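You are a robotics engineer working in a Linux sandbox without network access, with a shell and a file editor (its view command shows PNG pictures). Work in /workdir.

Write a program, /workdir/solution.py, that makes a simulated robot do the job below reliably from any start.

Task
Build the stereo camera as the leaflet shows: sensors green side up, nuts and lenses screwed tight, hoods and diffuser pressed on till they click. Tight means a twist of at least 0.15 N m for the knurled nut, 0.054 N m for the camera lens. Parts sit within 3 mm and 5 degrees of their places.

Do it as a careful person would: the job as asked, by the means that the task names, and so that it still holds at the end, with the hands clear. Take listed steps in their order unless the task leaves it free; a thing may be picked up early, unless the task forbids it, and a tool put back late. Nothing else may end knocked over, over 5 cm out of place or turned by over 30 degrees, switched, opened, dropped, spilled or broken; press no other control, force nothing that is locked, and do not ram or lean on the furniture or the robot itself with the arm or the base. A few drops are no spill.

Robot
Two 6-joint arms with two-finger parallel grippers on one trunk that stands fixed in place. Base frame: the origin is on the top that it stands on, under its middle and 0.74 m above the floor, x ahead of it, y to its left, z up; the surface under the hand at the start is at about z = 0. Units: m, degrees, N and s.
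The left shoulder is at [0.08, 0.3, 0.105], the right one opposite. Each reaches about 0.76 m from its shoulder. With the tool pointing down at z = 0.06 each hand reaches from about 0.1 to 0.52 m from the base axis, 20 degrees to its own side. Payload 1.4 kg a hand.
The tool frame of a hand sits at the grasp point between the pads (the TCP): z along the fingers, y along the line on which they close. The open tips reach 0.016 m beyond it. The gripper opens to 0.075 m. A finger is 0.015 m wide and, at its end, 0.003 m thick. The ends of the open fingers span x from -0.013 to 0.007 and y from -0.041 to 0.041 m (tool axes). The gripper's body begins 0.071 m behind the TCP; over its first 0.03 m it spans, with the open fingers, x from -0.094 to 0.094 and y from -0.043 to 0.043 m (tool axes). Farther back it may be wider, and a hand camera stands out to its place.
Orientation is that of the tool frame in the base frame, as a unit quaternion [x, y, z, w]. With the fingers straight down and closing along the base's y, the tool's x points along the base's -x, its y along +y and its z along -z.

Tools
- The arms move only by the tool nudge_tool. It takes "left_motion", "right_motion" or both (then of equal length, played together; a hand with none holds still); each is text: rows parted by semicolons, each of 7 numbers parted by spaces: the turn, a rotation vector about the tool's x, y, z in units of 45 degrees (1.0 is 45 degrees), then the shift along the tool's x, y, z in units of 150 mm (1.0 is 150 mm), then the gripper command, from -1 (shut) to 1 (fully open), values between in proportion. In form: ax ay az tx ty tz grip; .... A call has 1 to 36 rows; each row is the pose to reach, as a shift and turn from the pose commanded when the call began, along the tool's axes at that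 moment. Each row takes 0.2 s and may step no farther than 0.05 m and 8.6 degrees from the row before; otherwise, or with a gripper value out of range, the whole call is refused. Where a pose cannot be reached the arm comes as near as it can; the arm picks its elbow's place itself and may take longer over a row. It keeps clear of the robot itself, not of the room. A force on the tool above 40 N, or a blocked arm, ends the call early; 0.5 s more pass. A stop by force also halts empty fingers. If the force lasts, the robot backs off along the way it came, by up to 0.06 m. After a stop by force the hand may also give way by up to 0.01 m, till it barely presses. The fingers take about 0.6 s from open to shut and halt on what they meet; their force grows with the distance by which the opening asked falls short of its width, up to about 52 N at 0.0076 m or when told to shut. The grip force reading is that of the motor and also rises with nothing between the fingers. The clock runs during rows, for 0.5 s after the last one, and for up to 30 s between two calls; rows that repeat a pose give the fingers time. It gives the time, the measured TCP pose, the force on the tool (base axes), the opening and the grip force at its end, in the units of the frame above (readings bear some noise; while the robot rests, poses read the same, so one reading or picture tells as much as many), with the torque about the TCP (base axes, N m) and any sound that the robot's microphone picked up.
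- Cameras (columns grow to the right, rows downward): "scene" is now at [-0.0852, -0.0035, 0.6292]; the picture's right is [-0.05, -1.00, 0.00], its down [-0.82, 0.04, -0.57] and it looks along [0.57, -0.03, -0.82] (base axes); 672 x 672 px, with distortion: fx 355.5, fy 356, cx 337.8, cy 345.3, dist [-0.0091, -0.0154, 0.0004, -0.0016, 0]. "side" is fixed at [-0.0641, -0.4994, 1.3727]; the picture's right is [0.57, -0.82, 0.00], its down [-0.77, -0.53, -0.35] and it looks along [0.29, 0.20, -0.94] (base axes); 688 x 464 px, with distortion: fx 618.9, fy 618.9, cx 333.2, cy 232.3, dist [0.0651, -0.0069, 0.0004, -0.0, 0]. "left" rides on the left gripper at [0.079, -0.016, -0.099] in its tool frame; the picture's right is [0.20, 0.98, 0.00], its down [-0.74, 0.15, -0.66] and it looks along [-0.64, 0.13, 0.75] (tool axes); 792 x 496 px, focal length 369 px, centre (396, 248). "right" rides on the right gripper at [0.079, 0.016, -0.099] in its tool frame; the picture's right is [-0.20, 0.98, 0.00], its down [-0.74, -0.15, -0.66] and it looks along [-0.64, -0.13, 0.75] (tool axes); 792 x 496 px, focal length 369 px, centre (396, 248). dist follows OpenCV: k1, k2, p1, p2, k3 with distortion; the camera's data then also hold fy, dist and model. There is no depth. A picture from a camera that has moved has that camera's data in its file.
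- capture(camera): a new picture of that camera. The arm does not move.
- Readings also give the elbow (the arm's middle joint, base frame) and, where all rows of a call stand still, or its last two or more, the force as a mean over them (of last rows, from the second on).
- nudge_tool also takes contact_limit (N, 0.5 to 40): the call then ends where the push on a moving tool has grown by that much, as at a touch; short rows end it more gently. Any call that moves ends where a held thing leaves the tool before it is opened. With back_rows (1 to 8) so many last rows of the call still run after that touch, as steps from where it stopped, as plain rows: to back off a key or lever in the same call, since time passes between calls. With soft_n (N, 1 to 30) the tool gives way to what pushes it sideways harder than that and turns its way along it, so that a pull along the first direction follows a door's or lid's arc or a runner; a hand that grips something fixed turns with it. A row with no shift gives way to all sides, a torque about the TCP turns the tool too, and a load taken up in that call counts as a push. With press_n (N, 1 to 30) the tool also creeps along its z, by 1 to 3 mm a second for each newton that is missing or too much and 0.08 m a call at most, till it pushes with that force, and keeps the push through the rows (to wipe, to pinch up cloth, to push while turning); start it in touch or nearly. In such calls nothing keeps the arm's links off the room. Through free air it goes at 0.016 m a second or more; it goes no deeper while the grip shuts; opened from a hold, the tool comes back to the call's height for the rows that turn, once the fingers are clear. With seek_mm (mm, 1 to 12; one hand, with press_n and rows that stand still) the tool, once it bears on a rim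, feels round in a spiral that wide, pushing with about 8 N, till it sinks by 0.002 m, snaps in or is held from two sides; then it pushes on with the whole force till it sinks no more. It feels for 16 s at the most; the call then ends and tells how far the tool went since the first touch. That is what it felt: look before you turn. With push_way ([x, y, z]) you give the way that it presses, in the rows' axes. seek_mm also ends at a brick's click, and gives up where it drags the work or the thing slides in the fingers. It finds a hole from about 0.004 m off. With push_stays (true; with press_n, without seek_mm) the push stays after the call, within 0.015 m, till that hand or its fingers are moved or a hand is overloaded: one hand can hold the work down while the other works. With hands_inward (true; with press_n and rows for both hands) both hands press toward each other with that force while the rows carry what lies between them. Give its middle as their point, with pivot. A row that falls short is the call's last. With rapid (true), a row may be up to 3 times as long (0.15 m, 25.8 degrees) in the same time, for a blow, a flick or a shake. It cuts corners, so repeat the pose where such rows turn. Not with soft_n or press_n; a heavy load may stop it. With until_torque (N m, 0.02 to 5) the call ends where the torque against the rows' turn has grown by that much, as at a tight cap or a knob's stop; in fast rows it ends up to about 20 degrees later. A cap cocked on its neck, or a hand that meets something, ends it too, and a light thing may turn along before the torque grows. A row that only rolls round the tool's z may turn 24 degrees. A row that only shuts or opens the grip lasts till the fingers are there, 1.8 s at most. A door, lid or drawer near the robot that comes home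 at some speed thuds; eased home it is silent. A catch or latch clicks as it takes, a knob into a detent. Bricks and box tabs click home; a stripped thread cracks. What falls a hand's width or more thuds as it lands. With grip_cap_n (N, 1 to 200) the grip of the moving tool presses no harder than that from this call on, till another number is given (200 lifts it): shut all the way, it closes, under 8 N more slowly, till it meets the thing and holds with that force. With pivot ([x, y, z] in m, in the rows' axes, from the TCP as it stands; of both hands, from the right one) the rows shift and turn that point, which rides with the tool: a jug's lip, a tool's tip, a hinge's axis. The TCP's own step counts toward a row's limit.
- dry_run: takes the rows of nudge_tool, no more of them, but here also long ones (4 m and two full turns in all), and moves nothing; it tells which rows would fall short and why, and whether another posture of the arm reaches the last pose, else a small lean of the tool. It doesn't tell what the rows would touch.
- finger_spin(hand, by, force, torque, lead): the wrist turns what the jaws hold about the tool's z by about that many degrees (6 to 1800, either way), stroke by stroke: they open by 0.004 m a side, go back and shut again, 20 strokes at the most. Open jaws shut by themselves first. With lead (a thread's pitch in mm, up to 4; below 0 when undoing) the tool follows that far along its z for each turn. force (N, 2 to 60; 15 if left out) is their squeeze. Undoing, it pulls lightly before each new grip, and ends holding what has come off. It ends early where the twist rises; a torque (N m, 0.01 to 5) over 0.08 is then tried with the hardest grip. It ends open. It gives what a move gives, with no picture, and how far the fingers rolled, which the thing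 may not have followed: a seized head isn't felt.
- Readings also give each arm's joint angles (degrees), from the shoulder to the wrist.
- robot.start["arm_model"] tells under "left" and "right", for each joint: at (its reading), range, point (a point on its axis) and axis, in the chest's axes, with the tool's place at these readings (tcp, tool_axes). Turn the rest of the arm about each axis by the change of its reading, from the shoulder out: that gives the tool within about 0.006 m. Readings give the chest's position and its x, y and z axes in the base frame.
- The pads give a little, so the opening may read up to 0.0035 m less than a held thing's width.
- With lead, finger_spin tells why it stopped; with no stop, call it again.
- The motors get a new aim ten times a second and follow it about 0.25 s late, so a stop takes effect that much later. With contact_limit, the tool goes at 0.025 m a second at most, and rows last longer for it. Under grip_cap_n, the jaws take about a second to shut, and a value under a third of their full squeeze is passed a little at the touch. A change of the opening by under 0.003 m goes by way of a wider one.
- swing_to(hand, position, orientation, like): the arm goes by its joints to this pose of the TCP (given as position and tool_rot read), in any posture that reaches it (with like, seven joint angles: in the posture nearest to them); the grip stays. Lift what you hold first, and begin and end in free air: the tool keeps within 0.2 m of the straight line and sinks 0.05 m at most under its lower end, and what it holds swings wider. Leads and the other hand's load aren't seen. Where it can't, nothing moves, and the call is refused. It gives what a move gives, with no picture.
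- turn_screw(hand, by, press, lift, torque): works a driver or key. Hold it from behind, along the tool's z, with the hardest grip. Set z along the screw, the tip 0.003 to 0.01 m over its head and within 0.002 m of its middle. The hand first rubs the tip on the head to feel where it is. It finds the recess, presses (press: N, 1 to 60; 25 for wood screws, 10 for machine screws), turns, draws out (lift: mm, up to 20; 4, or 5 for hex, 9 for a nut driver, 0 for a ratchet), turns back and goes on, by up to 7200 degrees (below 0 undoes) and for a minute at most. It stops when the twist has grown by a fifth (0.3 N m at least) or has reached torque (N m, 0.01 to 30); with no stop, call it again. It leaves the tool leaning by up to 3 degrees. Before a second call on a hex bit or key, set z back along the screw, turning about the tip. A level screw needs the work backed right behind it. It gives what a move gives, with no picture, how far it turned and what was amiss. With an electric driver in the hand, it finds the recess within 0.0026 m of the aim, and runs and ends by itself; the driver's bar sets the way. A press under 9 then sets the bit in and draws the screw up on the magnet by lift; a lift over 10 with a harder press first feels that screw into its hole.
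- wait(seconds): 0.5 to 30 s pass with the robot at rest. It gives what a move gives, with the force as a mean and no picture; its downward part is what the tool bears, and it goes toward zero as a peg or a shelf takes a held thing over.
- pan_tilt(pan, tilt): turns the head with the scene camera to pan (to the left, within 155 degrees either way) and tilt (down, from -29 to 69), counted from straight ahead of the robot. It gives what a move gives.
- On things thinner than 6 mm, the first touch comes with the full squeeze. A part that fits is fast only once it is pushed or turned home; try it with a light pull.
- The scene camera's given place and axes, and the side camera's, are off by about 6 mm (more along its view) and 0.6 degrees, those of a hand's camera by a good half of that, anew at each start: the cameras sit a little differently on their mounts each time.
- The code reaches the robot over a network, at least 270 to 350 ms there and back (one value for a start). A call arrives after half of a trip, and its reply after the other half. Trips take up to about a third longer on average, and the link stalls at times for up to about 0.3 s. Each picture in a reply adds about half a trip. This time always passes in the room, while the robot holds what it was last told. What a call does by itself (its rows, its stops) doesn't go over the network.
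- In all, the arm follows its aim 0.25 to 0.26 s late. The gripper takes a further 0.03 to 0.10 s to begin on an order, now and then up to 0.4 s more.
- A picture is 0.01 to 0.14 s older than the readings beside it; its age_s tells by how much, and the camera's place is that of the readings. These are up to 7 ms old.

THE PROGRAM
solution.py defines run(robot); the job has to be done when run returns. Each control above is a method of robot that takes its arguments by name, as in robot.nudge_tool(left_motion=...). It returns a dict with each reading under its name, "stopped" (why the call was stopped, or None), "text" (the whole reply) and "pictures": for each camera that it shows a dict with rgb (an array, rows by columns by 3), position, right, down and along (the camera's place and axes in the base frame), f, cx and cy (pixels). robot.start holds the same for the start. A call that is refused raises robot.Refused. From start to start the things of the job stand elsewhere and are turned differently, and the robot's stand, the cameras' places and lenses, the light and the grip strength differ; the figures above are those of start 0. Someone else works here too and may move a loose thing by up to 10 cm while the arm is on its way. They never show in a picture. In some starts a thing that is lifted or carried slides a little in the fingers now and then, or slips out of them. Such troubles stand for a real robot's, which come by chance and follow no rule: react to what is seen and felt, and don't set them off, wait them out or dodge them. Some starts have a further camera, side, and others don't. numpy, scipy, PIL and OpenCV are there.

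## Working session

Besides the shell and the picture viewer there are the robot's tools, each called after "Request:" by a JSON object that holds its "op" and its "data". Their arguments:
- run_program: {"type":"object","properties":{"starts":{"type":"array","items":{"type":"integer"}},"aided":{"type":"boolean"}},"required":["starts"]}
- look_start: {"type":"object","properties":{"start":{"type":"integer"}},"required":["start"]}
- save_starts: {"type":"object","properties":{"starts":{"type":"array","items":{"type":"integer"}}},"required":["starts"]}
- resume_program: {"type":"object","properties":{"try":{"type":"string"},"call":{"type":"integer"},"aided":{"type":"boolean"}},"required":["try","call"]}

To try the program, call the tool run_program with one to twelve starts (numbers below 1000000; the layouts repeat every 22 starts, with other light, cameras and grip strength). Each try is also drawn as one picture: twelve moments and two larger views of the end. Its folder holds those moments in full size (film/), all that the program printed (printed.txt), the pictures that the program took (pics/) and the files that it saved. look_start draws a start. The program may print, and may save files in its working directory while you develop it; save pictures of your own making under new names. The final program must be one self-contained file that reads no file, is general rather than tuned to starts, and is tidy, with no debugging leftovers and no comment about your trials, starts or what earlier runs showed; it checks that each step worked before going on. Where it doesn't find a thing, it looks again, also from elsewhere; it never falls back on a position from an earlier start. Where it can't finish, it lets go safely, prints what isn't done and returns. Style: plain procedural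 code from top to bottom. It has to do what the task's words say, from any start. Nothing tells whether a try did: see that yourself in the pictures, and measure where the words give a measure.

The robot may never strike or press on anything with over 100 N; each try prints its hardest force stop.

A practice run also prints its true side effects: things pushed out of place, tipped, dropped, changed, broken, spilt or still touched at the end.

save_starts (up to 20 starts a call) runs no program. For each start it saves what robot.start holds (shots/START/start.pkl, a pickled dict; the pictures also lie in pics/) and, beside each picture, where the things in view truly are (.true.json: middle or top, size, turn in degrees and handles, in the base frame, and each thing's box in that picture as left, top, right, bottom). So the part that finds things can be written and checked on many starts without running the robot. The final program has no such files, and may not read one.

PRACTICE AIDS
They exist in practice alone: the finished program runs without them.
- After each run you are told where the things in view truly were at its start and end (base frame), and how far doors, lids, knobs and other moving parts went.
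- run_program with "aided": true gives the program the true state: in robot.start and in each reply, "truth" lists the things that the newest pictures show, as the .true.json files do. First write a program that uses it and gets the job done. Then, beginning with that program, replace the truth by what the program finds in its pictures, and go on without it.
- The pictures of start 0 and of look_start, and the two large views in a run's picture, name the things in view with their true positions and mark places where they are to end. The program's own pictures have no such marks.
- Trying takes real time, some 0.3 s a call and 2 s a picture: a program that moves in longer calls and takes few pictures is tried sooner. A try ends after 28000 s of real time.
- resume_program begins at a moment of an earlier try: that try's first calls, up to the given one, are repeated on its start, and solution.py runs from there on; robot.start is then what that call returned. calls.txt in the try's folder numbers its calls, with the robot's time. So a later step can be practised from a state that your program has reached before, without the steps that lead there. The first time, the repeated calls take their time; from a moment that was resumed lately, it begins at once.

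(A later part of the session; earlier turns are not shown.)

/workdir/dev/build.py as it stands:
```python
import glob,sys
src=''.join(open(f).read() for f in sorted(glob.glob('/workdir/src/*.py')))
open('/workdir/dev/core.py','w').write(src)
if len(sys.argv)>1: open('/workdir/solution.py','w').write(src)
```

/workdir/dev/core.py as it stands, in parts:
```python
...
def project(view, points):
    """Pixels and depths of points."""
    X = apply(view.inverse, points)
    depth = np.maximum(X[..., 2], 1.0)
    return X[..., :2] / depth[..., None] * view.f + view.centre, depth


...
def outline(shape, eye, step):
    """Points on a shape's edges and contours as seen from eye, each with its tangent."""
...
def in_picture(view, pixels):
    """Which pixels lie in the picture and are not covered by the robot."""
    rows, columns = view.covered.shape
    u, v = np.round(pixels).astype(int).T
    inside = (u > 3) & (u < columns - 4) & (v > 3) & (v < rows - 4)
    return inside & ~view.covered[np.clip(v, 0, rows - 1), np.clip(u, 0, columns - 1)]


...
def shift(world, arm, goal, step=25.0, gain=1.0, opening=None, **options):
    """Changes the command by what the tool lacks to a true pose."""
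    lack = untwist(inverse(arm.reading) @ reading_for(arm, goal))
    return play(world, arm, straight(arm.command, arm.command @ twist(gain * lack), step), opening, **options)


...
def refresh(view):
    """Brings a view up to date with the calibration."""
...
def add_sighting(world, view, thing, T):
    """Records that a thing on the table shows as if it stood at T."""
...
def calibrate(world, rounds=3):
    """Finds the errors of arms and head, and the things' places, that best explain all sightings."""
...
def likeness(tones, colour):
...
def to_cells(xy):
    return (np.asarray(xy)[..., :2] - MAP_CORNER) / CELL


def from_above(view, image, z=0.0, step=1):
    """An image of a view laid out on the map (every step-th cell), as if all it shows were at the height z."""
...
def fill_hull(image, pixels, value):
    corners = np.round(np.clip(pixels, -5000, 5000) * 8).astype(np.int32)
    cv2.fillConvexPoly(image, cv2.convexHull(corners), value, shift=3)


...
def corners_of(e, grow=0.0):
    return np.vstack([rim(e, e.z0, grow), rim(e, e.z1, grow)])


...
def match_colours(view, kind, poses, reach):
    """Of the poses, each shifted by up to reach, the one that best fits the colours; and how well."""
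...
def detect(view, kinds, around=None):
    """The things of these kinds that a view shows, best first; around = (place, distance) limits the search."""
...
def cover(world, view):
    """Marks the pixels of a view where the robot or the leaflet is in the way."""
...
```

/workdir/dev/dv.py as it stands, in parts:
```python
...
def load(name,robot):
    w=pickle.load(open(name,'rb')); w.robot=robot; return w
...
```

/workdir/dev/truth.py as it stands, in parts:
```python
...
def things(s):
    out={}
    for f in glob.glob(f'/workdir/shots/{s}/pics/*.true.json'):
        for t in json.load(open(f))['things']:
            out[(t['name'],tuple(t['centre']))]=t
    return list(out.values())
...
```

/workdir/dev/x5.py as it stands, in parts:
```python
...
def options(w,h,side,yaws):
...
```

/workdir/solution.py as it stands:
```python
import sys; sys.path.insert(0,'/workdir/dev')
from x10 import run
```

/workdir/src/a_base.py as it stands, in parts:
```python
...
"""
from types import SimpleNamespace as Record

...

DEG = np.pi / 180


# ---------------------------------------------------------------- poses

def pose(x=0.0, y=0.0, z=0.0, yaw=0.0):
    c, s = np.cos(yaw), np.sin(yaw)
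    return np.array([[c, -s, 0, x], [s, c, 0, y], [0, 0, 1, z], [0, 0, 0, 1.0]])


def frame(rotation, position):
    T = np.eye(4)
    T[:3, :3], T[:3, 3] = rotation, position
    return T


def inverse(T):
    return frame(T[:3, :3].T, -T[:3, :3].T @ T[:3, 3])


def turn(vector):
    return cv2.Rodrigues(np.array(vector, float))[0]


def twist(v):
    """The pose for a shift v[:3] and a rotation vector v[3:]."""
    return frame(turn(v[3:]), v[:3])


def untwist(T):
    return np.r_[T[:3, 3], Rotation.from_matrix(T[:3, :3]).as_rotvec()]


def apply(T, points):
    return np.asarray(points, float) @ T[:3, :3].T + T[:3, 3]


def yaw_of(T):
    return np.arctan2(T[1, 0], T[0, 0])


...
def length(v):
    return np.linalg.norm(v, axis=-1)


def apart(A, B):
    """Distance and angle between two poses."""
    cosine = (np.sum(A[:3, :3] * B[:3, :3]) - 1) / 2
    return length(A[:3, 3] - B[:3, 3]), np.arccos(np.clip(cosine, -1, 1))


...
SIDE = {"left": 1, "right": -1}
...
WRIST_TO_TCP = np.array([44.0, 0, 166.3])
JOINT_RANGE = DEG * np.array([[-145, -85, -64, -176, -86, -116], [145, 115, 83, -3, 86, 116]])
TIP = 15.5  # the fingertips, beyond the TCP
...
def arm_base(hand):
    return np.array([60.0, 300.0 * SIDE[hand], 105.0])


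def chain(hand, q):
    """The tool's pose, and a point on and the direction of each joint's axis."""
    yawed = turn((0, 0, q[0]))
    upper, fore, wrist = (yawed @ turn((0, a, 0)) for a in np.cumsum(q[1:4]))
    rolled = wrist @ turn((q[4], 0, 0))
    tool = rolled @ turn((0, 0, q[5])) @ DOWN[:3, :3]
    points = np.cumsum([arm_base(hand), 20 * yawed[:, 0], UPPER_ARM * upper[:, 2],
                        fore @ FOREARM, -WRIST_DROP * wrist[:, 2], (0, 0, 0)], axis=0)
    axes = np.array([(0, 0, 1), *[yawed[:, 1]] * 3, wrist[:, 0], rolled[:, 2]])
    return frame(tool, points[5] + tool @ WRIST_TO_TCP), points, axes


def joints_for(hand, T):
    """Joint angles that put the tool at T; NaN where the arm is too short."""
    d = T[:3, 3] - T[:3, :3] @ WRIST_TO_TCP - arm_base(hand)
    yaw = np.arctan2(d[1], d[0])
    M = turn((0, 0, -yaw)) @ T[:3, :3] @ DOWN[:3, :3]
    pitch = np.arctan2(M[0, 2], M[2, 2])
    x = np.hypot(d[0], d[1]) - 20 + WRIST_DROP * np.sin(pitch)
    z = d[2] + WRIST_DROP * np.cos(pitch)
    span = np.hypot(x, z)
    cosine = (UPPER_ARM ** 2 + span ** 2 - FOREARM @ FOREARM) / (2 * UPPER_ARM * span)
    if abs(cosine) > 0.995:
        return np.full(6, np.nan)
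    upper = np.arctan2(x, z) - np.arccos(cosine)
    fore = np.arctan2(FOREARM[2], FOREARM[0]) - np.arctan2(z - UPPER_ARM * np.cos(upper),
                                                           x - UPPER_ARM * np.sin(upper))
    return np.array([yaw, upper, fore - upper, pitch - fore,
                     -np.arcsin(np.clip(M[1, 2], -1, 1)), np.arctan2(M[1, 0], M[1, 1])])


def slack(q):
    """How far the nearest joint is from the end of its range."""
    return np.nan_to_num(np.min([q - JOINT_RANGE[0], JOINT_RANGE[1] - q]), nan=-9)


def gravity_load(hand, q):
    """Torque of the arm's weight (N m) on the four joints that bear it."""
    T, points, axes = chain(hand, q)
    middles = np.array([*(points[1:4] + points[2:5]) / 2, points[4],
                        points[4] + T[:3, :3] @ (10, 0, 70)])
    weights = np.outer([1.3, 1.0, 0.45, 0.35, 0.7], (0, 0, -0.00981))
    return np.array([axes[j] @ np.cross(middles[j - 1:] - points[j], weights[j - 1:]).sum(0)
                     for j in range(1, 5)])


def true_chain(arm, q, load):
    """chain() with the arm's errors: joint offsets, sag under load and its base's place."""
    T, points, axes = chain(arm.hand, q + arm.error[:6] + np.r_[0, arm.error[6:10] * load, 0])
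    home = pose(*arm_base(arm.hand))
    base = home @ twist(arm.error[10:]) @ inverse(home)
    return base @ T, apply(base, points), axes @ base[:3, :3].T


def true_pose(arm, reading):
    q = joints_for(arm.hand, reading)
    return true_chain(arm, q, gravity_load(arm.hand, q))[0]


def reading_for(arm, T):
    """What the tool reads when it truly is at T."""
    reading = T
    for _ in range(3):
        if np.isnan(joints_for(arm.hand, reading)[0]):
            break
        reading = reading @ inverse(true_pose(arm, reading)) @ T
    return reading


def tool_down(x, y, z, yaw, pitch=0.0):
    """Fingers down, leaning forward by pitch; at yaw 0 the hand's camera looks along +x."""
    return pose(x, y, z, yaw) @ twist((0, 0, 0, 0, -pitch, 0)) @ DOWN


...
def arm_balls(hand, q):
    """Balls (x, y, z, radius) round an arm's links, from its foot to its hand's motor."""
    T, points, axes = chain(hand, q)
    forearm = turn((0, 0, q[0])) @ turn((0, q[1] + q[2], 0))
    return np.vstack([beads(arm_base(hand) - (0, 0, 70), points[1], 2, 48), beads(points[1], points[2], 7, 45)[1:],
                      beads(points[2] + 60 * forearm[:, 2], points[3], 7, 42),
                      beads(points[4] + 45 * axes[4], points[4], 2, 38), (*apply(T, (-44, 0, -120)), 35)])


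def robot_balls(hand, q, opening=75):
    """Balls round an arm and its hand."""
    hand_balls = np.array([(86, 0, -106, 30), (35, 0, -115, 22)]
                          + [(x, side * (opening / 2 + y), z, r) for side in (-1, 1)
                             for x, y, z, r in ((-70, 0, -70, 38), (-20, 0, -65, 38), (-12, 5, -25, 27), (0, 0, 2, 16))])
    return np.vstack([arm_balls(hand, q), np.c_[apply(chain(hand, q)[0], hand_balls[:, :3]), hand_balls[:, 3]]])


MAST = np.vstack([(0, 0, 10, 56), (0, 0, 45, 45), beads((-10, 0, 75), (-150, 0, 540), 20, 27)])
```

View /workdir/view/a.png

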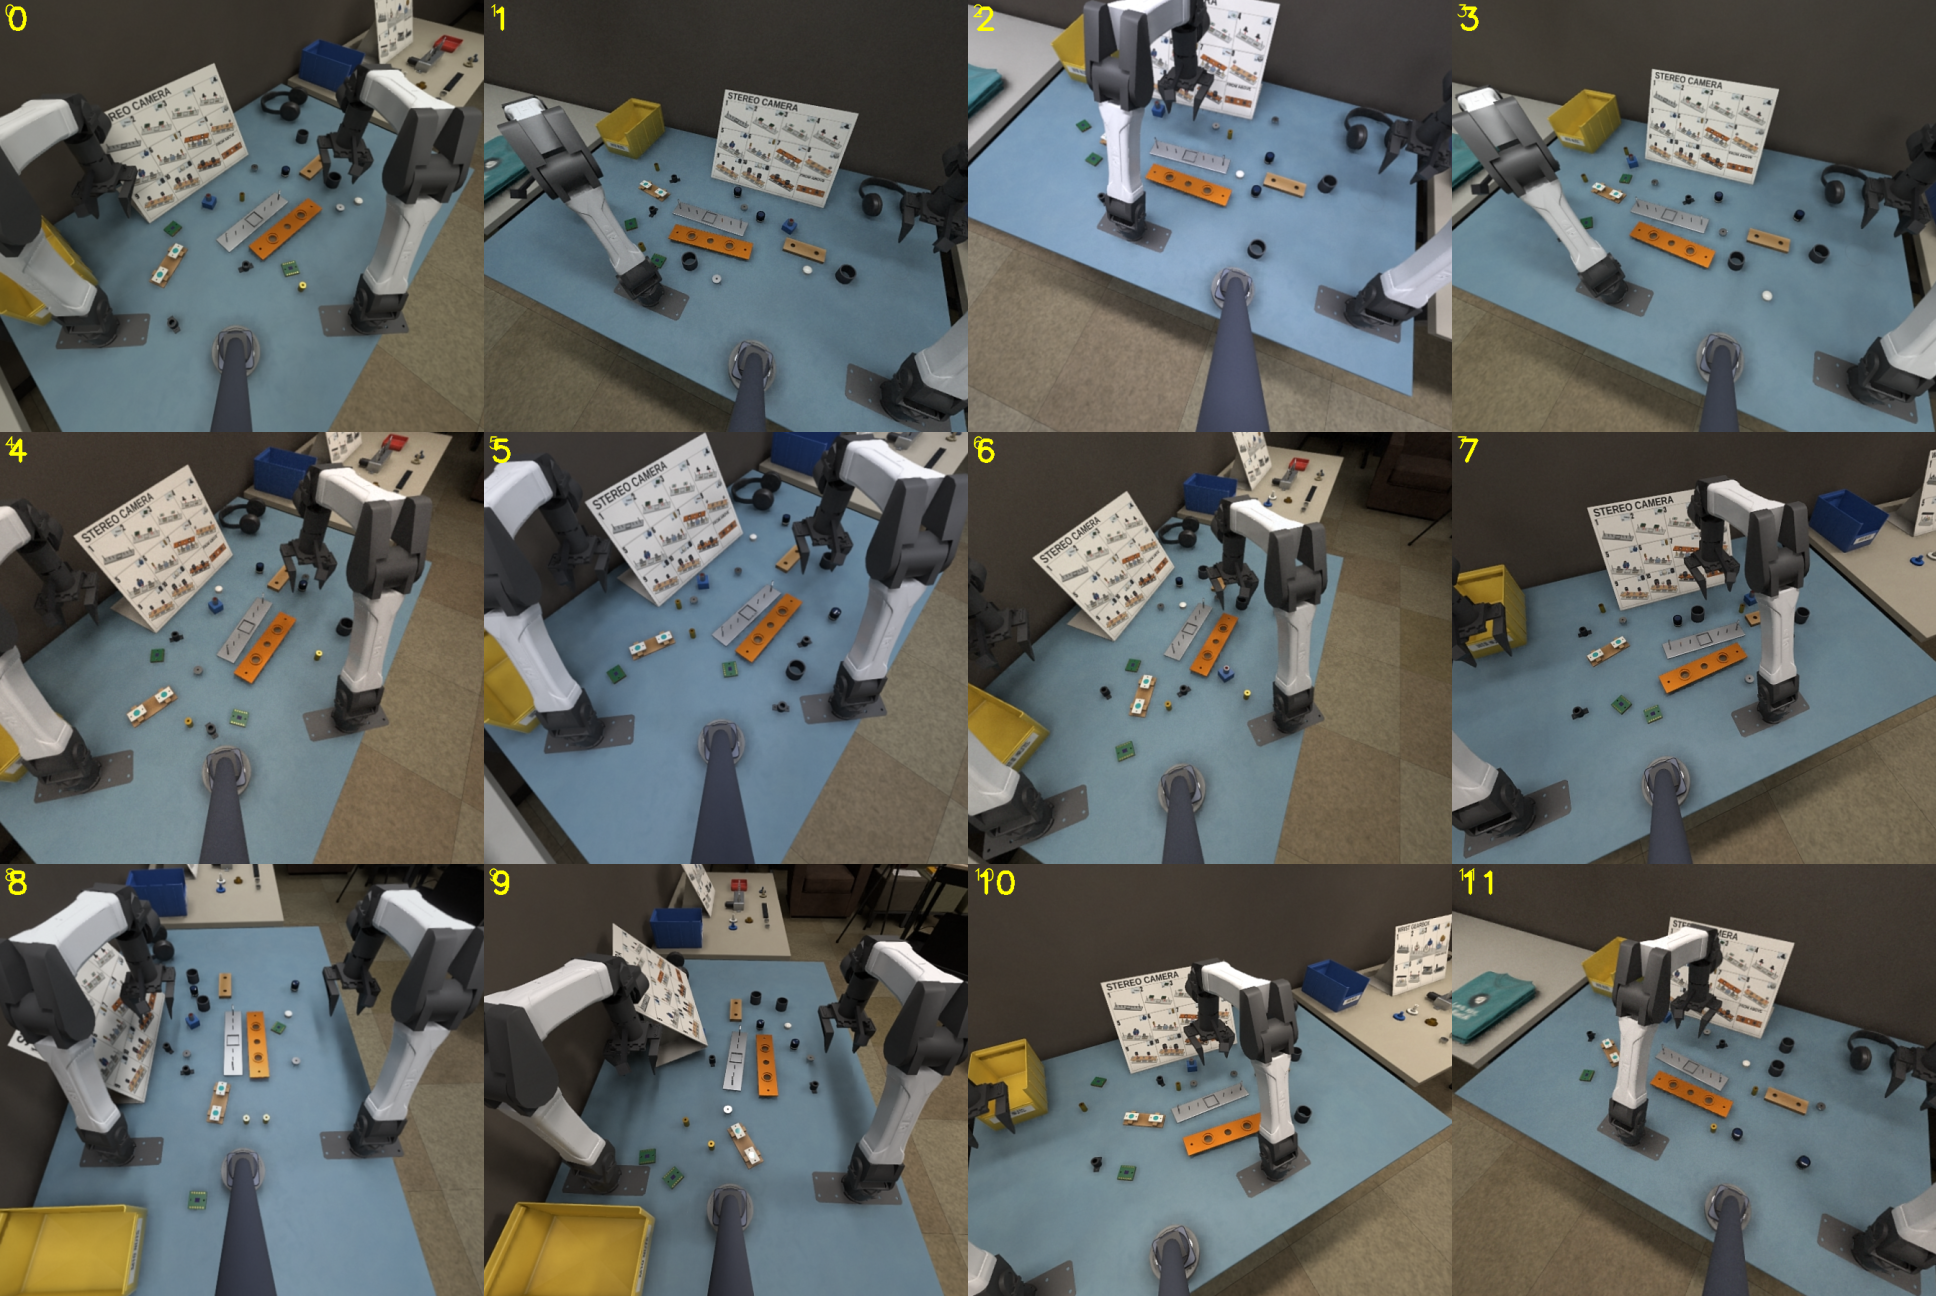

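View /workdir/view/b.png

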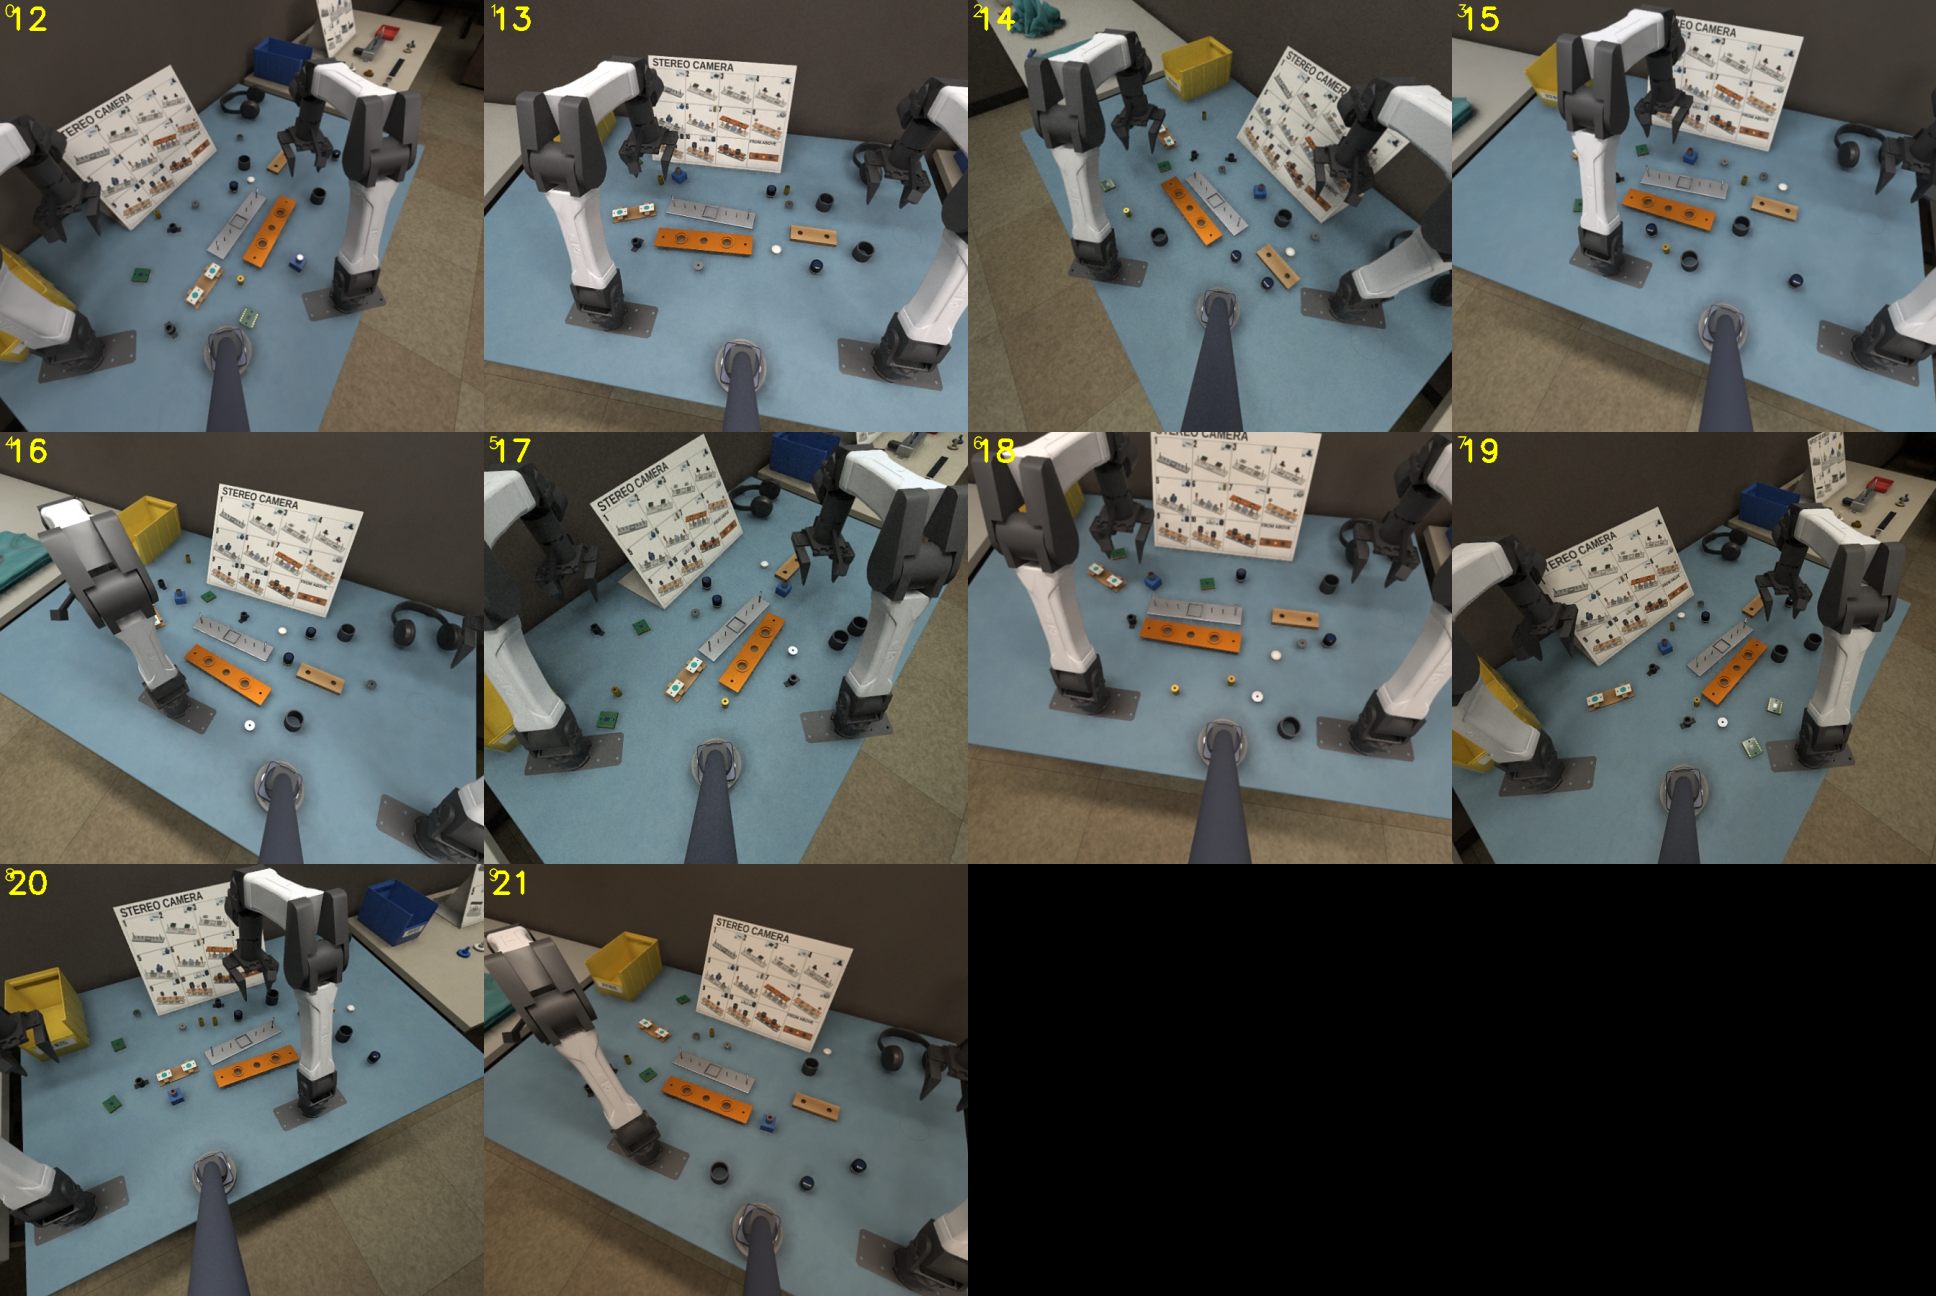

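```bash
cd /workdir/runs; ls; grep -A1 -E "tight" 016_start13/out.txt | cut -c1-170 | head -40; grep -E -A1 "stroke|tight|!!" 017_start13/out.txt | cut -c1-190 | tail -34; tail -c 1500 016_start13/out.txt
```

```text
003_start13
004_start13
004_start18
005_start13
006_start18
007_start13
008_start13
009_start18
010_start13
011_start13
012_start13
013_start13
014_start13
015_start13
016_start13
017_start13
018_start13
019_start13
  tight -80 n337 t526 [ 0.07  0.43  0.35 -0.88 -0.32 81.09] F [-0.4  0.3  0.2] M [-0.05, -0.09, 0.1] open 22.9 q6 77.62386987139293
        [-94.0, 81.0]
  tight -70 n338 t528 [ 0.43 -0.85  0.37 -0.95  0.11 71.22] F [-0.4  0.5  0.3] M [-0.02, -0.01, 0.06] open 22.3 q6 67.94128533057345
        [-94.0, 81.0]
  tight -60 n339 t530 [ 0.92 -2.13  0.27 -0.79  0.15 62.53] F [-0.7  0.4 -0.2] M [-0.08, -0.06, 0.26] open 22.599999999999998 q6 59.491223266572405
        [-94.0, 80.0]
  tight -50 n340 t532 [ 0.64 -3.59  0.24 -1.14  0.2  52.69] F [ 0.6 -0.1  0.4] M [0.08, 0.12, 0.21] open 22.599999999999998 q6 50.41724418231454
        [-94.0, 75.0]
  tight -40 n341 t533 [-0.05 -5.95  0.24 -1.36  0.43 41.88] F [ 0.9 -0.3 -0.9] M [0.02, 0.01, 0.15] open 22.0 q6 40.445954021285715
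        [-94.0, 75.0]
--
  tight -30 n342 t535 [ -0.22 -11.86   0.28  -2.69   0.76  31.43] F [-1.1 -1.  -0.4] M [-0.02, -0.05, -0.02] open 0.0 q6 30.91241168541058
        [-93.0, 76.0]
  tight -20 n343 t537 [-0.21 -8.7   1.32 -1.75  0.87 20.92] F [ 0.2  1.2 -1.8] M [0.0, -0.01, -0.04] open 0.0 q6 21.34210041052436
        [-92.0, 77.0]
  tight -10 n344 t538 [-0.88 -8.62  1.33 -1.78  0.88 10.45] F [ 0.9  0.4 -0.9] M [-0.03, -0.02, -0.02] open 0.0 q6 12.089287379206732
        [-92.0, 77.0]
  tight 0 n345 t540 [-1.85 -8.    1.4  -1.34  0.77  0.59] F [ 0.7  0.9 -1.3] M [-0.03, -0.05, 0.02] open 0.0 q6 3.4084093403256897
        [-92.0, 77.0]
  tight 10 n346 t542 [-2.68 -7.51  1.69 -1.19  1.07 -9.66] F [ 1.3 -0.5  0.7] M [-0.05, -0.03, 0.01] open 0.0 q6 -5.708635968268144
        [-92.0, 77.0]
  tight 20 n347 t543 [ -3.49  -7.3    1.59  -1.     0.96 -19.78] F [1.7 0.5 1. ] M [-0.01, -0.04, 0.02] open 0.0 q6 -14.593906143832735
        [-92.0, 77.0]
  tight 30 n348 t545 [ -4.25  -6.94   1.77  -1.05   1.11 -29.63] F [2.1 0.  0.2] M [-0.02, -0.03, -0.01] open 0.0 q6 -23.31878072269458
        [-92.0, 77.0]
  tight 40 n349 t546 [ -4.93  -6.55   1.58  -1.15   1.17 -39.42] F [1.6 0.1 0.1] M [0.02, -0.01, 0.02] open 0.0 q6 -32.02048371583015
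        [-92.0, 77.0]
  tight 50 n350 t548 [ -5.17  -5.5    1.55  -0.66   1.29 -49.64] F [ 2.1 -0.1 -1. ] M [-0.04, 0.01, -0.03] open 0.0 q6 -41.29187160052939
        [-92.0, 77.0]
  tight 60 n351 t550 [ -5.47  -5.07   1.4   -0.58   1.11 -59.86] F [1.5 0.4 0.6] M [-0.03, 0.0, 0.02] open 0.0 q6 -50.526002143796994
        [-92.0, 77.0]
  tight 70 n352 t551 [ -5.52  -4.12   1.25  -0.45   1.03 -69.66] F [ 1.8 -0.8  0.2] M [-0.04, 0.03, 0.01] open 0.0 q6 -59.52024933575315
        [-92.0, 77.0]
  tight 80 n353 t553 [ -5.19  -3.75   1.66  -0.33   1.1  -80.15] F [ 0.8 -0.6 -0.5] M [-0.03, 0.0, -0.03] open 0.0 q6 -69.49908198516805
        [-92.0, 77.0]
  tight 90 n354 t554 [ -5.09  -3.83   1.44  -0.15   1.27 -90.05] F [2.2 0.2 0.6] M [-0.03, 0.01, 0.03] open 0.0 q6 -79.1605449882542
        [-92.0, 77.0]
     seen 0.94 plate [-0.25  0.03  0.27  0.01  0.01  0.03] 0.71 part [ 0.44 -0.51  2.56]
--
  stroke n394 t616 [  0.69  -0.95  -0.24  -0.26   1.86 -91.17] F [0.2 0.3 0.3] M [-0.03, 0.0, 0.0] open 26.1 q6 -86.18966709923961
     seen 0.93 plate [-0.09 -0.21  0.05  0.02 -0.02  0.  ] 0.70 part [ 0.5  -0.45  2.09]
--
  stroke n401 t628 [  0.74  -1.06  -1.    -0.32   1.97 -91.33] F [ 1.5  0.2 -0.4] M [0.05, 0.01, 0.05] open 26.1 q6 -86.26667348365346
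     seen 0.93 plate [ 0.35  0.06 -0.27 -0.06  0.02 -0.01] 0.81 part [ 0.18 -0.8   1.33]
--
  stroke n408 t641 [  0.59  -1.22  -1.28  -0.01   1.98 -91.42] F [ 2.4 -1.6 -0.1] M [0.01, -0.01, 0.03] open 26.1 q6 -86.4527692075251
     seen 0.93 plate [-0.26  0.03  0.1  -0.06 -0.   -0.03] 0.71 part [ 0.2  -0.74  0.93]
--
  stroke n415 t652 [  0.53  -0.07  -1.76  -0.06   2.28 -91.27] F [-1.2  1.  -0.2] M [0.01, -0.01, 0.02] open 26.1 q6 -86.29897290462885
     seen 0.95 plate [-0.03  0.15  0.16 -0.02  0.06 -0.02] 0.67 part [ 0.06 -0.34  1.13]
--
   !! 422 nudge_tool stopped in row 3 (left hand): the torque grew by the amount asked; the commanded pose is now the measured one {}
  stroke n422 t661 [ 0.46 -0.76 -1.61 -0.13 -1.85 71.49] F [2.4 0.3 1.2] M [0.04, 0.0, -0.01] open 26.1 q6 64.2721358837587
     seen 0.87 plate [ 0.9  -0.61 -0.44  0.89 -0.12  0.68] 0.76 part [-0.   -0.24 -0.02]
--
  tight n425 t664 [-0.57 -1.67 -0.52 -0.87 -1.81 66.84] F [-0.1  0.3  0. ] M [0.04, -0.01, 0.04] open 26.1 q6 60.40282422349931
        [-94.0, -125.0]
  tight n426 t665 [-0.96 -1.03 -0.65 -1.07 -1.51 63.54] F [ 0.9  0.3 -0.4] M [0.03, 0.0, 0.24] open 26.1 q6 57.28607144746532
        [-94.0, -127.0]
  tight n427 t666 [-0.91 -0.76 -0.65 -1.11 -1.73 58.47] F [-0.8  0.8  0.5] M [-0.02, -0.01, 0.32] open 26.1 q6 52.40000966659857
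        [-94.0, -127.0]
  tight n428 t668 [-0.55 -0.91 -0.63 -1.19 -1.85 54.04] F [-1.3  0.8 -0.4] M [-0.01, -0.03, 0.39] open 26.1 q6 48.209553885502594
        [-94.0, -127.0]
  tight n429 t669 [-0.75 -0.52 -0.59 -1.51 -1.54 49.18] F [-1.2  0.9 -0.4] M [0.01, 0.0, 0.35] open 26.1 q6 43.71286289503726
        [-94.0, -127.0]
  tight n430 t671 [-0.99  0.15 -0.54 -0.88 -1.54 43.42] F [-0.5  0.7  0.1] M [0.0, 0.02, 0.25] open 26.1 q6 38.43240772383744
        [-94.0, -127.0]
  tight n431 t672 [-0.3  -0.44 -0.57 -1.2  -1.25 38.72] F [-0.9  1.2  0.6] M [-0.02, 0.0, 0.33] open 26.1 q6 34.24829143461187
        [-94.0, -127.0]
  tight n432 t674 [-0.45 -0.26 -0.62 -0.79 -1.36 34.36] F [-0.6 -0.8 -0.6] M [0.0, -0.02, 0.42] open 26.1 q6 30.21552910723843
        [-94.0, -128.0]
, 0.0, 0.02] open 0.0 q6 -50.526002143796994
        [-92.0, 77.0]
  tight 70 n352 t551 [ -5.52  -4.12   1.25  -0.45   1.03 -69.66] F [ 1.8 -0.8  0.2] M [-0.04, 0.03, 0.01] open 0.0 q6 -59.52024933575315
        [-92.0, 77.0]
  tight 80 n353 t553 [ -5.19  -3.75   1.66  -0.33   1.1  -80.15] F [ 0.8 -0.6 -0.5] M [-0.03, 0.0, -0.03] open 0.0 q6 -69.49908198516805
        [-92.0, 77.0]
  tight 90 n354 t554 [ -5.09  -3.83   1.44  -0.15   1.27 -90.05] F [2.2 0.2 0.6] M [-0.03, 0.01, 0.03] open 0.0 q6 -79.1605449882542
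        [-92.0, 77.0]
time: 554.3
left_position: [0.3925, 0.2433, 0.0634]
left_tool_rot: [0.74, 0.673, -0.019, -0.006]
left_ft_force: [2.2, 0.2, 0.6]
left_mean force: [2.19, -0.63, 0.55]
left_wrist_torque: [-0.03, 0.01, 0.03]
left_opening: 0.0
left_grip_force: 3.2
left_joint angles: [16.3, 18.5, 0.0, 97.0, 66.3, 88.5, -79.2]
left_elbow: [0.16, 0.271, 0.3552]
right_position: [0.2465, -0.3282, 0.1473]
right_tool_rot: [0.0, 1.0, 0.001, -0.006]
right_ft_force: [-0.2, 0.5, 0.4]
right_mean force: [-0.13, 0.09, 0.05]
right_wrist_torque: [0.01, -0.01, 0.0]
right_opening: 0.0278
right_grip_force: 0.1
right_joint angles: [-7.0, -7.9, 0.0, 107.0, 81.6, 90.0, -7.1]
right_elbow: [0.044, -0.298, 0.3671]
left joints allow a turn about the tool's z of: [30.0, -210.0]
chest position: [0.0002, -0.0, 0.1051]
chest axes: [[1.0, 0.0, 0.0], [0.0, 1.0, 0.0], [0.0, 0.0, 1.0]]
head pan, tilt: [9.2, 54.7]
     seen 0.45 plate [ 4.53 -5.82  0.68 -0.02 -0.58  0.04] 0.36 part [ 0.1   0.17 -1.32]
```

```bash
cd /workdir; python - <<'E'
import re
p='src/a_base.py'; s=open(p).read()
s=s.replace('''DEG = np.pi / 180

''','''DEG = np.pi / 180
UP = np.array([0.0, 0, 1])


class Setback(Exception):
    """Something did not go as planned, and the step has to be tried again."""

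''',1)
s=s.replace('''def twist(v):''','''def about(axis, angle):
    """The rotation about the x, y or z axis (0, 1, 2)."""
    R, i, j = np.eye(3), (axis + 1) % 3, (axis + 2) % 3
    R[i, i] = R[j, j] = math.cos(angle)
    R[j, i] = math.sin(angle)
    R[i, j] = -R[j, i]
    return R


def twist(v):''',1)
s=s.replace('from types import','import math\nfrom types import',1)
s=s.replace('turn((0, 0, q[0])) @ turn((0, q[1] + q[2], 0))','about(2, q[0]) @ about(1, q[1] + q[2])')
s=s.replace('turn((0, 0, q[0]))','about(2, q[0])').replace('turn((0, a, 0))','about(1, a)').replace('turn((q[4], 0, 0))','about(0, q[4])').replace('turn((0, 0, q[5]))','about(2, q[5])').replace('turn((0, 0, -yaw))','about(2, -yaw)')
s=s.replace('''    weights = np.outer([1.3, 1.0, 0.45, 0.35, 0.7], (0, 0, -0.00981))
    return np.array([axes[j] @ np.cross(middles[j - 1:] - points[j], weights[j - 1:]).sum(0)
                     for j in range(1, 5)])
''','''    weights = np.triu(np.tile([1.3, 1.0, 0.45, 0.35, 0.7], (4, 1))) * 0.00981
    levers = weights @ middles - weights.sum(1)[:, None] * points[1:5]
    return axes[1:5, 1] * levers[:, 0] - axes[1:5, 0] * levers[:, 1]
''')
s=s.replace('''    for _ in range(3):
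        if np.isnan(joints_for(arm.hand, reading)[0]):''','''    for _ in range(2):
        if np.isnan(joints_for(arm.hand, reading)[0]):''')
s=s.replace('''def tool_down(''','''def joints_at(arm, T):
    """What the joints read when the tool truly is at T."""
    return joints_for(arm.hand, reading_for(arm, T))


def tool_down(''',1)
s=s.replace('''    return np.nan_to_num(np.min([q - JOINT_RANGE[0], JOINT_RANGE[1] - q]), nan=-9)''','''    return -np.pi if np.isnan(q[0]) else np.minimum(q - JOINT_RANGE[0], JOINT_RANGE[1] - q).min()''')
open(p,'w').write(s)
E
cp dev/core.py /tmp/oldcore.py; python dev/build.py; cd dev; python - <<'E'
import sys,time; sys.path.insert(0,'/tmp')
import oldcore as o, core as c, numpy as np
q=np.array([.3,.4,.2,-.7,.2,.5]); print(o.gravity_load('left',q),c.gravity_load('left',q))
a=c.Record(hand='left',error=np.random.randn(16)*c.ARM_ERROR*1.5); T=c.tool_down(400,100,30,.3)
for m in (o,c):
    t=time.time()
    for i in range(100): R=m.reading_for(a,T)
    print((time.time()-t)*10,'ms',c.apart(c.true_pose(a,R),T),c.apart(R,T))
E
```

```text
[ 7.88900212  4.71212884  0.08012595 -0.06291656] [ 7.88900212  4.71212884  0.08012595 -0.06291656]
1.073319911956787 ms (np.float64(0.05241898456935722), np.float64(4.251671320935702e-05)) (np.float64(25.308374981506173), np.float64(0.17669513765391712))
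0.410158634185791 ms (np.float64(0.48358855859109273), np.float64(0.0006446454849297463)) (np.float64(25.601597240217483), np.float64(0.17669840657176614))
```

```bash
cd /workdir; sed -i 's/    for _ in range(2):\n        if np.isnan/XX/' src/a_base.py; python - <<'E'
p='/workdir/src/a_base.py'; s=open(p).read()
s=s.replace('''    for _ in range(2):
        if np.isnan''','''    for _ in range(3):
        if np.isnan''')
open(p,'w').write(s)
E
cat > src/d_motion.py <<'E'


# ---------------------------------------------------------------- moving

def note(world, reply):
    """Keeps the readings of a reply."""
    for hand, arm in world.arms.items():
        arm.reading = frame(Rotation.from_quat(reply[hand + "_tool_rot"]).as_matrix(),
                            1000 * np.array(reply[hand + "_position"]))
        arm.opening = 1000 * reply[hand + "_opening"]
        arm.force = np.array(reply[hand + "_ft_force"])
        arm.torque = np.array(reply[hand + "_wrist_torque"])
    world.clicks += "snap" in str(reply.get("heard"))
    return reply


def tool_pose(arm):
    return true_pose(arm, arm.reading)


def straight(A, B, step=40.0, angle=7.5 * DEG):
    """Poses on the straight way from A to B, without A."""
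    distance, turned = apart(A, B)
    count = max(1, int(np.ceil(max(distance / step, turned / angle))))
    rotation = untwist(inverse(A) @ B)[3:]
    return [frame(A[:3, :3] @ turn(rotation * t), A[:3, 3] + t * (B[:3, 3] - A[:3, 3]))
            for t in np.arange(1, count + 1) / count]


def play(world, arm, commands, opening=None, step=40.0, **options):
    """Moves the tool through commanded poses, by at most step a row. False if it was stopped."""
    if opening is not None:
        arm.grip = np.clip(opening / 37.5 - 1, -1, 1)
    angle = (22 if options.get("rapid") else 8) * DEG
    poses = [T for A, B in zip([arm.command, *commands], commands) for T in straight(A, B, step, angle)]
    for first in range(0, len(poses), 36):
        steps = [untwist(inverse(arm.command) @ T) for T in poses[first:first + 36]]
        rows = "; ".join(" ".join(f"{v:.6f}" for v in (*s[3:] / (45 * DEG), *s[:3] / 150, arm.grip))
                         for s in steps)
        reply = note(world, world.robot.nudge_tool(**{arm.hand + "_motion": rows}, **options))
        stopped = bool(reply["stopped"]) or any("out of reach" in key for key in reply)
        arm.command = arm.reading if stopped else poses[first:first + 36][-1]
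        if arm.load and arm.opening < arm.load.width - 6:
            arm.load = None
            raise Setback("the part left the fingers")
        if stopped:
            return False
    return True


def follow(world, arm, poses, **options):
    """Moves the tool through true poses."""
    if not play(world, arm, [reading_for(arm, T) for T in poses], **options):
        raise Setback("the arm was stopped on its way")


def settle(world, arm, goal, within=0.6, tries=3):
    """Shakes off the joints' friction till the fingertips stand over where they do at the goal."""
    command, wanted = arm.command, reading_for(arm, goal)
    for attempt in range(tries):
        if length((apply(arm.reading, (0, 0, TIP)) - apply(wanted, (0, 0, TIP)))[:2]) < within:
            break
        lack = untwist(inverse(arm.reading) @ wanted) * (1 + 0.4 * attempt)
        play(world, arm, [command @ twist(lack)] * 2 + [command])


def set_opening(world, arm, opening, **options):
    play(world, arm, [arm.command], opening, **options)


def take_aim(world, arm):
    """Makes the present pose the commanded one."""
    arm.command = arm.reading
    note(world, world.robot.swing_to(hand=arm.hand, position=list(arm.command[:3, 3] / 1000),
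                                     orientation=list(Rotation.from_matrix(arm.command[:3, :3]).as_quat())))


def leaned(hand, T, angle):
    """T leaned forward about the TCP, away from the arm's base."""
    out = (T[:3, 3] - T[:3, :3] @ WRIST_TO_TCP - arm_base(hand))[:2]
    return frame(turn(angle * np.r_[out[1], -out[0], 0] / length(out)) @ T[:3, :3], T[:3, 3])


def within_reach(arm, T):
    """T, leaned forward as little as lets the arm get there; None if that does not help."""
    for angle in np.arange(0, 36, 3) * DEG:
        if slack(joints_at(arm, leaned(arm.hand, T, angle))) > 0:
            return leaned(arm.hand, T, angle)
    return None
E
cat > src/g_space.py <<'E'


# ---------------------------------------------------------------- room to move

CRUISE = 60.0  # whatever lies loose on the table is lower than this
TALL = 150.0  # the height assumed for large unknown things


def finger_cloud():
    """Points on the +y finger and its carriage, counted from its pad."""
    points = []
    for z in (TIP, 12.8, 6, 0, -6, -12.6, -20, -28, -35, -50, -71):
        back = np.interp(-z, (-TIP, -12.8, 35, 50), (0, -6.6, -49, -94))
        thickness = np.interp(-z, (-TIP, 12.6, 50), (2.7, 7.5, 27))
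        points += [(x, y, z) for x in np.linspace(back, 6.4, 3 + int(-back / 11)) for y in (0, thickness)]
    return np.array(points)


FINGER_CLOUD = finger_cloud()
HAND_BODY = np.mgrid[-94:6:4j, -43:43:3j, -95:-71:2j].reshape(3, -1).T
HAND_CAMERA = np.mgrid[-12:12:3j, -12:12:3j, -22:0:2j].reshape(3, -1).T


def hand_points(arm, opening, load=None):
    """Points on a hand and on what it holds, in the tool's frame."""
    points = [(FINGER_CLOUD + (0, opening / 2, 0)) * (1, side, 1) for side in (-1, 1)]
    points += [HAND_BODY, apply(arm.mount, HAND_CAMERA)]
    if load:
        points.append(apply(load.pose, outline(load.kind.shape, np.array([1e3, 0, 1e3]), 14)[:, :3]))
    return np.vstack(points)


def new_map(dtype=bool):
    return np.zeros(MAP_SIZE[::-1], dtype)


def map_at(image, points):
    column, row = np.clip(np.round(to_cells(points)).astype(int), 0, np.array(MAP_SIZE) - 1).T
    return image[row, column]


def map_points(mask, step=1):
    return np.argwhere(mask[::step, ::step])[:, ::-1] * step * CELL + MAP_CORNER


def widened(image, margin):
    return cv2.dilate(image, cv2.getStructuringElement(cv2.MORPH_ELLIPSE, (2 * int(margin / CELL) + 1,) * 2))


def map_table(world, view):
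    """Adds to the maps of where the table has been in view, and where it was bare."""
    seen = from_above(view, ~view.covered) > 0.9
    world.seen |= seen
    world.bare |= seen & (from_above(view, likeness(view.tones, "table")) > 0.5)


def map_room(world):
    """Finds the table top in the maps, and the planes that bound the leaflet and the wall behind it."""
    patches = cv2.morphologyEx(np.uint8(world.bare), cv2.MORPH_OPEN, np.ones((15, 15)))
    _, labels, stats, _ = cv2.connectedComponentsWithStats(patches)
    rim_points = cv2.convexHull(np.float32(map_points(labels == 1 + stats[1:, cv2.CC_STAT_AREA].argmax(), 2)))[:, 0]
    edges = np.roll(rim_points, -1, axis=0) - rim_points
    back = (edges @ world.leaflet[:2, 1]).argmax()
    outward = np.r_[edges[back, 1], -edges[back, 0], 0] / length(edges[back])
    top = new_map(np.uint8)
    fill_hull(top, to_cells(cv2.boxPoints(cv2.minAreaRect(rim_points))), 1)
    world.table = top > 0
    faces = np.array([(-0.866, 0, 0.5, 0), (0.99, 0, 0.139, -183), (0, 1, 0, -210), (0, -1, 0, -210), (0, 0, 1, -257)])
    world.solids = [faces @ inverse(world.leaflet), np.array([[*-outward, outward[:2] @ rim_points[back] + 10]])]


def heights_of(placed):
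    """A map of the heights of shapes, each given with its pose."""
    heights = new_map(np.float32)
    tops = [apply(T, rim(e, e.z1)) for shape, T in placed for e in shape if e.z1 > e.z0]
    for top in sorted(tops, key=lambda top: top[0, 2]):
        fill_hull(heights, to_cells(top), float(top[:, 2].mean()))
    return heights


def obstacles(world, without=None):
    """What is in the way: height maps with a tight and a wide margin, and a map of unknown things."""
    fixed = [(ARM_FEET + [rod(0, 0, 0, 20, 60, ANY)], pose())]
    known = heights_of(fixed + [(thing.kind.shape, thing.spot.pose) for thing in world.things])
    explained = np.uint8(known > 0)
    fill_hull(explained, to_cells(apply(world.leaflet, LEAFLET)), 1)
    unknown = world.table & world.seen & ~world.bare
    tall = cv2.morphologyEx(np.uint8(unknown & (widened(explained, 24) == 0)), cv2.MORPH_OPEN, np.ones((41, 41)))
    if without:
        known = heights_of(fixed + [(thing.kind.shape, thing.spot.pose) for thing in world.things if thing is not without])
    heights = np.maximum(known, TALL * np.float32(tall))
    return Record(tight=widened(heights, 2), wide=widened(heights, 14), solids=world.solids,
                  clutter=world.table & ~world.bare & (widened(explained, 6) == 0),
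                  others={hand: np.vstack([MAST, robot_balls(other.hand, joints_for(other.hand, other.reading))])
                          for hand, other in zip(world.arms, list(world.arms.values())[::-1])})


def intrusion(space, arm, q, points, tight=False):
    """How deep the arm at these readings, with these points on its hand, reaches into anything."""
    heights, floor, margin = (space.tight, -1, 6) if tight else (space.wide, CRUISE, 18)
    hand = apply(true_chain(arm, q, gravity_load(arm.hand, q))[0], points)
    links = arm_balls(arm.hand, q)
    balls = np.vstack([np.c_[hand, np.zeros(len(hand))], links[4:]])
    tops = map_at(heights, balls)
    depths = [np.maximum(tops + (-0.5 if tight else 10), floor) - balls[:, 2] + balls[:, 3]]
    depths += [margin + balls[:, 3] - (balls[:, :3] @ faces[:, :3].T + faces[:, 3]).max(1) for faces in space.solids]
    for some, others in ((balls[::-3], space.others[arm.hand] + (0, 0, 0, margin)), (balls[:len(hand):3], links[:6])):
        depths.append(some[:, 3:] + others[:, 3] - length(some[:, None, :3] - others[:, :3]))
    return max(depth.max() for depth in depths)


def ladder(space, arm, T, points, way=UP):
    """Poses from T out along a way, leaned where the arm is short, till the hand is clear of everything."""
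    poses = []
    for distance in np.arange(0, 200, 10):
        U = within_reach(arm, pose(*distance * way) @ T)
        if U is None:
            break
        poses.append(U)
        if intrusion(space, arm, joints_at(arm, U), points) <= 0:
            break
    return poses


def rise(world, space, arm, way=UP):
    """Lifts the hand till it is clear of everything."""
    points = hand_points(arm, arm.opening, arm.load)
    poses = ladder(space, arm, true_pose(arm, arm.command), points, way)
    if len(poses) > 1:
        follow(world, arm, poses[1:])


def by_joints(hand, stations):
    """Joint angles in small steps from station to station, without the first."""
    out = []
    for a, b in zip(stations, stations[1:]):
        fine = [chain(hand, q)[0] for q in np.linspace(a, b, 9)]
        distance, turned = np.max([apart(A, B) for A, B in zip(fine, fine[1:])], axis=0) * 8
        out += list(np.linspace(a, b, 2 + int(max(distance / 34, turned / (7 * DEG))))[1:])
    return out


def tucked(bearing):
    return np.r_[bearing, DEG * np.array([-20, 20, -8, 0, 0])]


def detours(hand, start, goal):
    """Stations to pass between two sets of joint angles, the shortest detours first."""
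    def drawn_in(q, share, roll):
        return np.r_[q[:5] + share * (tucked(q[0]) - q)[:5], roll]

    yield []
    for lift in DEG * np.array([3, 7, 14]):
        yield [q - (0, lift, 0, 0, 0, 0) for q in (start, goal)]
    for share in (0.3, 0.6, 1.0):
        for first, second in ((start[5], goal[5]), (0, 0)):
            yield [drawn_in(start, share, first), drawn_in(goal, share, second)]
    random = np.random.default_rng(0)
    for _ in range(30):
        yield [drawn_in(q, random.uniform(0, 1), random.uniform(-1.6, 1.6)) + random.normal(0, 10 * DEG, 6)
               for q in (start, goal)]


def route(space, arm, goal, points):
    """Joint angles on a free way to the goal's. Only next to its ends may it lack the wide margin."""
    start, best = joints_for(arm.hand, arm.command), (np.inf, None)
    for stations in detours(arm.hand, start, goal):
        if any(slack(q) < 0 for q in stations):
            continue
        way = by_joints(arm.hand, [start, *stations, goal])
        depths = np.array([intrusion(space, arm, q, points) for q in way])
        if depths.max() <= 2:
            return way
        free = np.flatnonzero(depths <= 2)
        if len(free) and free[-1] - free[0] + 1 == len(free) and np.clip(depths, 0, 40).sum() < best[0]:
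            best = np.clip(depths, 0, 40).sum(), way
    if best[1] is None:
        raise Setback("no free way was found")
    return best[1]


def travel(world, space, arm, goal, opening=None):
    """Takes the hand up and over to the goal's joint angles."""
    rise(world, space, arm)
    way = route(space, arm, goal, hand_points(arm, max(arm.opening, opening or 0), arm.load))
    if not play(world, arm, [chain(arm.hand, q)[0] for q in way], opening):
        raise Setback("the arm was stopped on its way")


def tuck(world, arm, bearings=(40, 20, 0, -20, -40, 60, -60)):
    """Folds an arm up, turned outward as far as there is room."""
    space, points = obstacles(world), hand_points(arm, 30)
    postures = [tucked(SIDE[arm.hand] * bearing * DEG) for bearing in bearings]
    goal = min(postures, key=lambda q: max(0, intrusion(space, arm, q, points)))
    if np.abs(joints_for(arm.hand, arm.command) - goal).max() > 3 * DEG:
        travel(world, space, arm, goal, None if arm.load else 30)
E
cat > src/h_survey.py <<'E'


# ---------------------------------------------------------------- keeping track of the things

def place_of(thing):
    return thing.spot.pose[:3, 3]


def on_table(kind, T):
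    return Record(pose=pose(T[0, 3], T[1, 3], kind.rest, yaw_of(T)))


def forget(world, thing):
    world.things = [other for other in world.things if other is not thing]


def pair_up(world, found, doubt):
    """Pairs detections with known things that lie within doubt of them and agree on a common shift."""
    pairs = [(one, thing) for one in found for thing in world.things
             if one.kind.name == thing.kind.name and length(one.pose[:3, 3] - place_of(thing)) < doubt + 3 * one.grain]
    if not pairs:
        return []
    shifts = np.array([one.pose[:3, 3] - place_of(thing) for one, thing in pairs])
    agreement = np.exp(-(length(shifts[:, None] - shifts) / (6 + doubt / 4)) ** 2)
    agreement = agreement[(agreement.sum(1) - length(shifts) / (4 * doubt)).argmax()]
    kept = []
    for k in np.argsort(-agreement):
        if agreement[k] > 0.1 and not any(pairs[k][0] is one or pairs[k][1] is thing for one, thing in kept):
            kept.append(pairs[k])
    return kept


def is_gone(view, thing):
    """Whether a view shows the thing's place, and nothing like the thing there."""
    pixels, depth = project(view, apply(thing.spot.pose, corners_of(thing.kind.shape[0])))
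    return (in_picture(view, pixels).all() and 60 < depth.min() < 1.8 * view.f
            and match_colours(view, thing.kind, [thing.spot.pose], 5)[0] < 0.2)


def observe(world, view, around=None, doubt=12.0):
    """Brings the list of things and the calibration up to date with a view.

    A doubt above the usual tells that the camera's place is not well known yet.
    """
    kinds = [step.kind for step in STEPS if any(step is other for other, _ in world.to_do)]
    found = [one for one in detect(cover(world, view), [world.work_kind] + kinds, around) if one.score > 0.55]
    pairs = pair_up(world, found, doubt)
    for one, thing in pairs:
        add_sighting(world, view, thing, one.pose)
        thing.trust = max(thing.trust, one.score - 0.1 * one.grain)
    before = view.pose
    if pairs:
        calibrate(world)
    if doubt > 12:
        return len(pairs)
    for one in found:
        if not any(one is paired for paired, _ in pairs):
            add_thing(world, view, one)
    for thing in world.things:
        if not any(thing.view is view or thing is paired for _, paired in [*pairs, (0, 0)]) and is_gone(view, thing):
            forget(world, thing)
    map_table(world, refresh(view))
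    return len(pairs)
E
```

```text
(no output)
```

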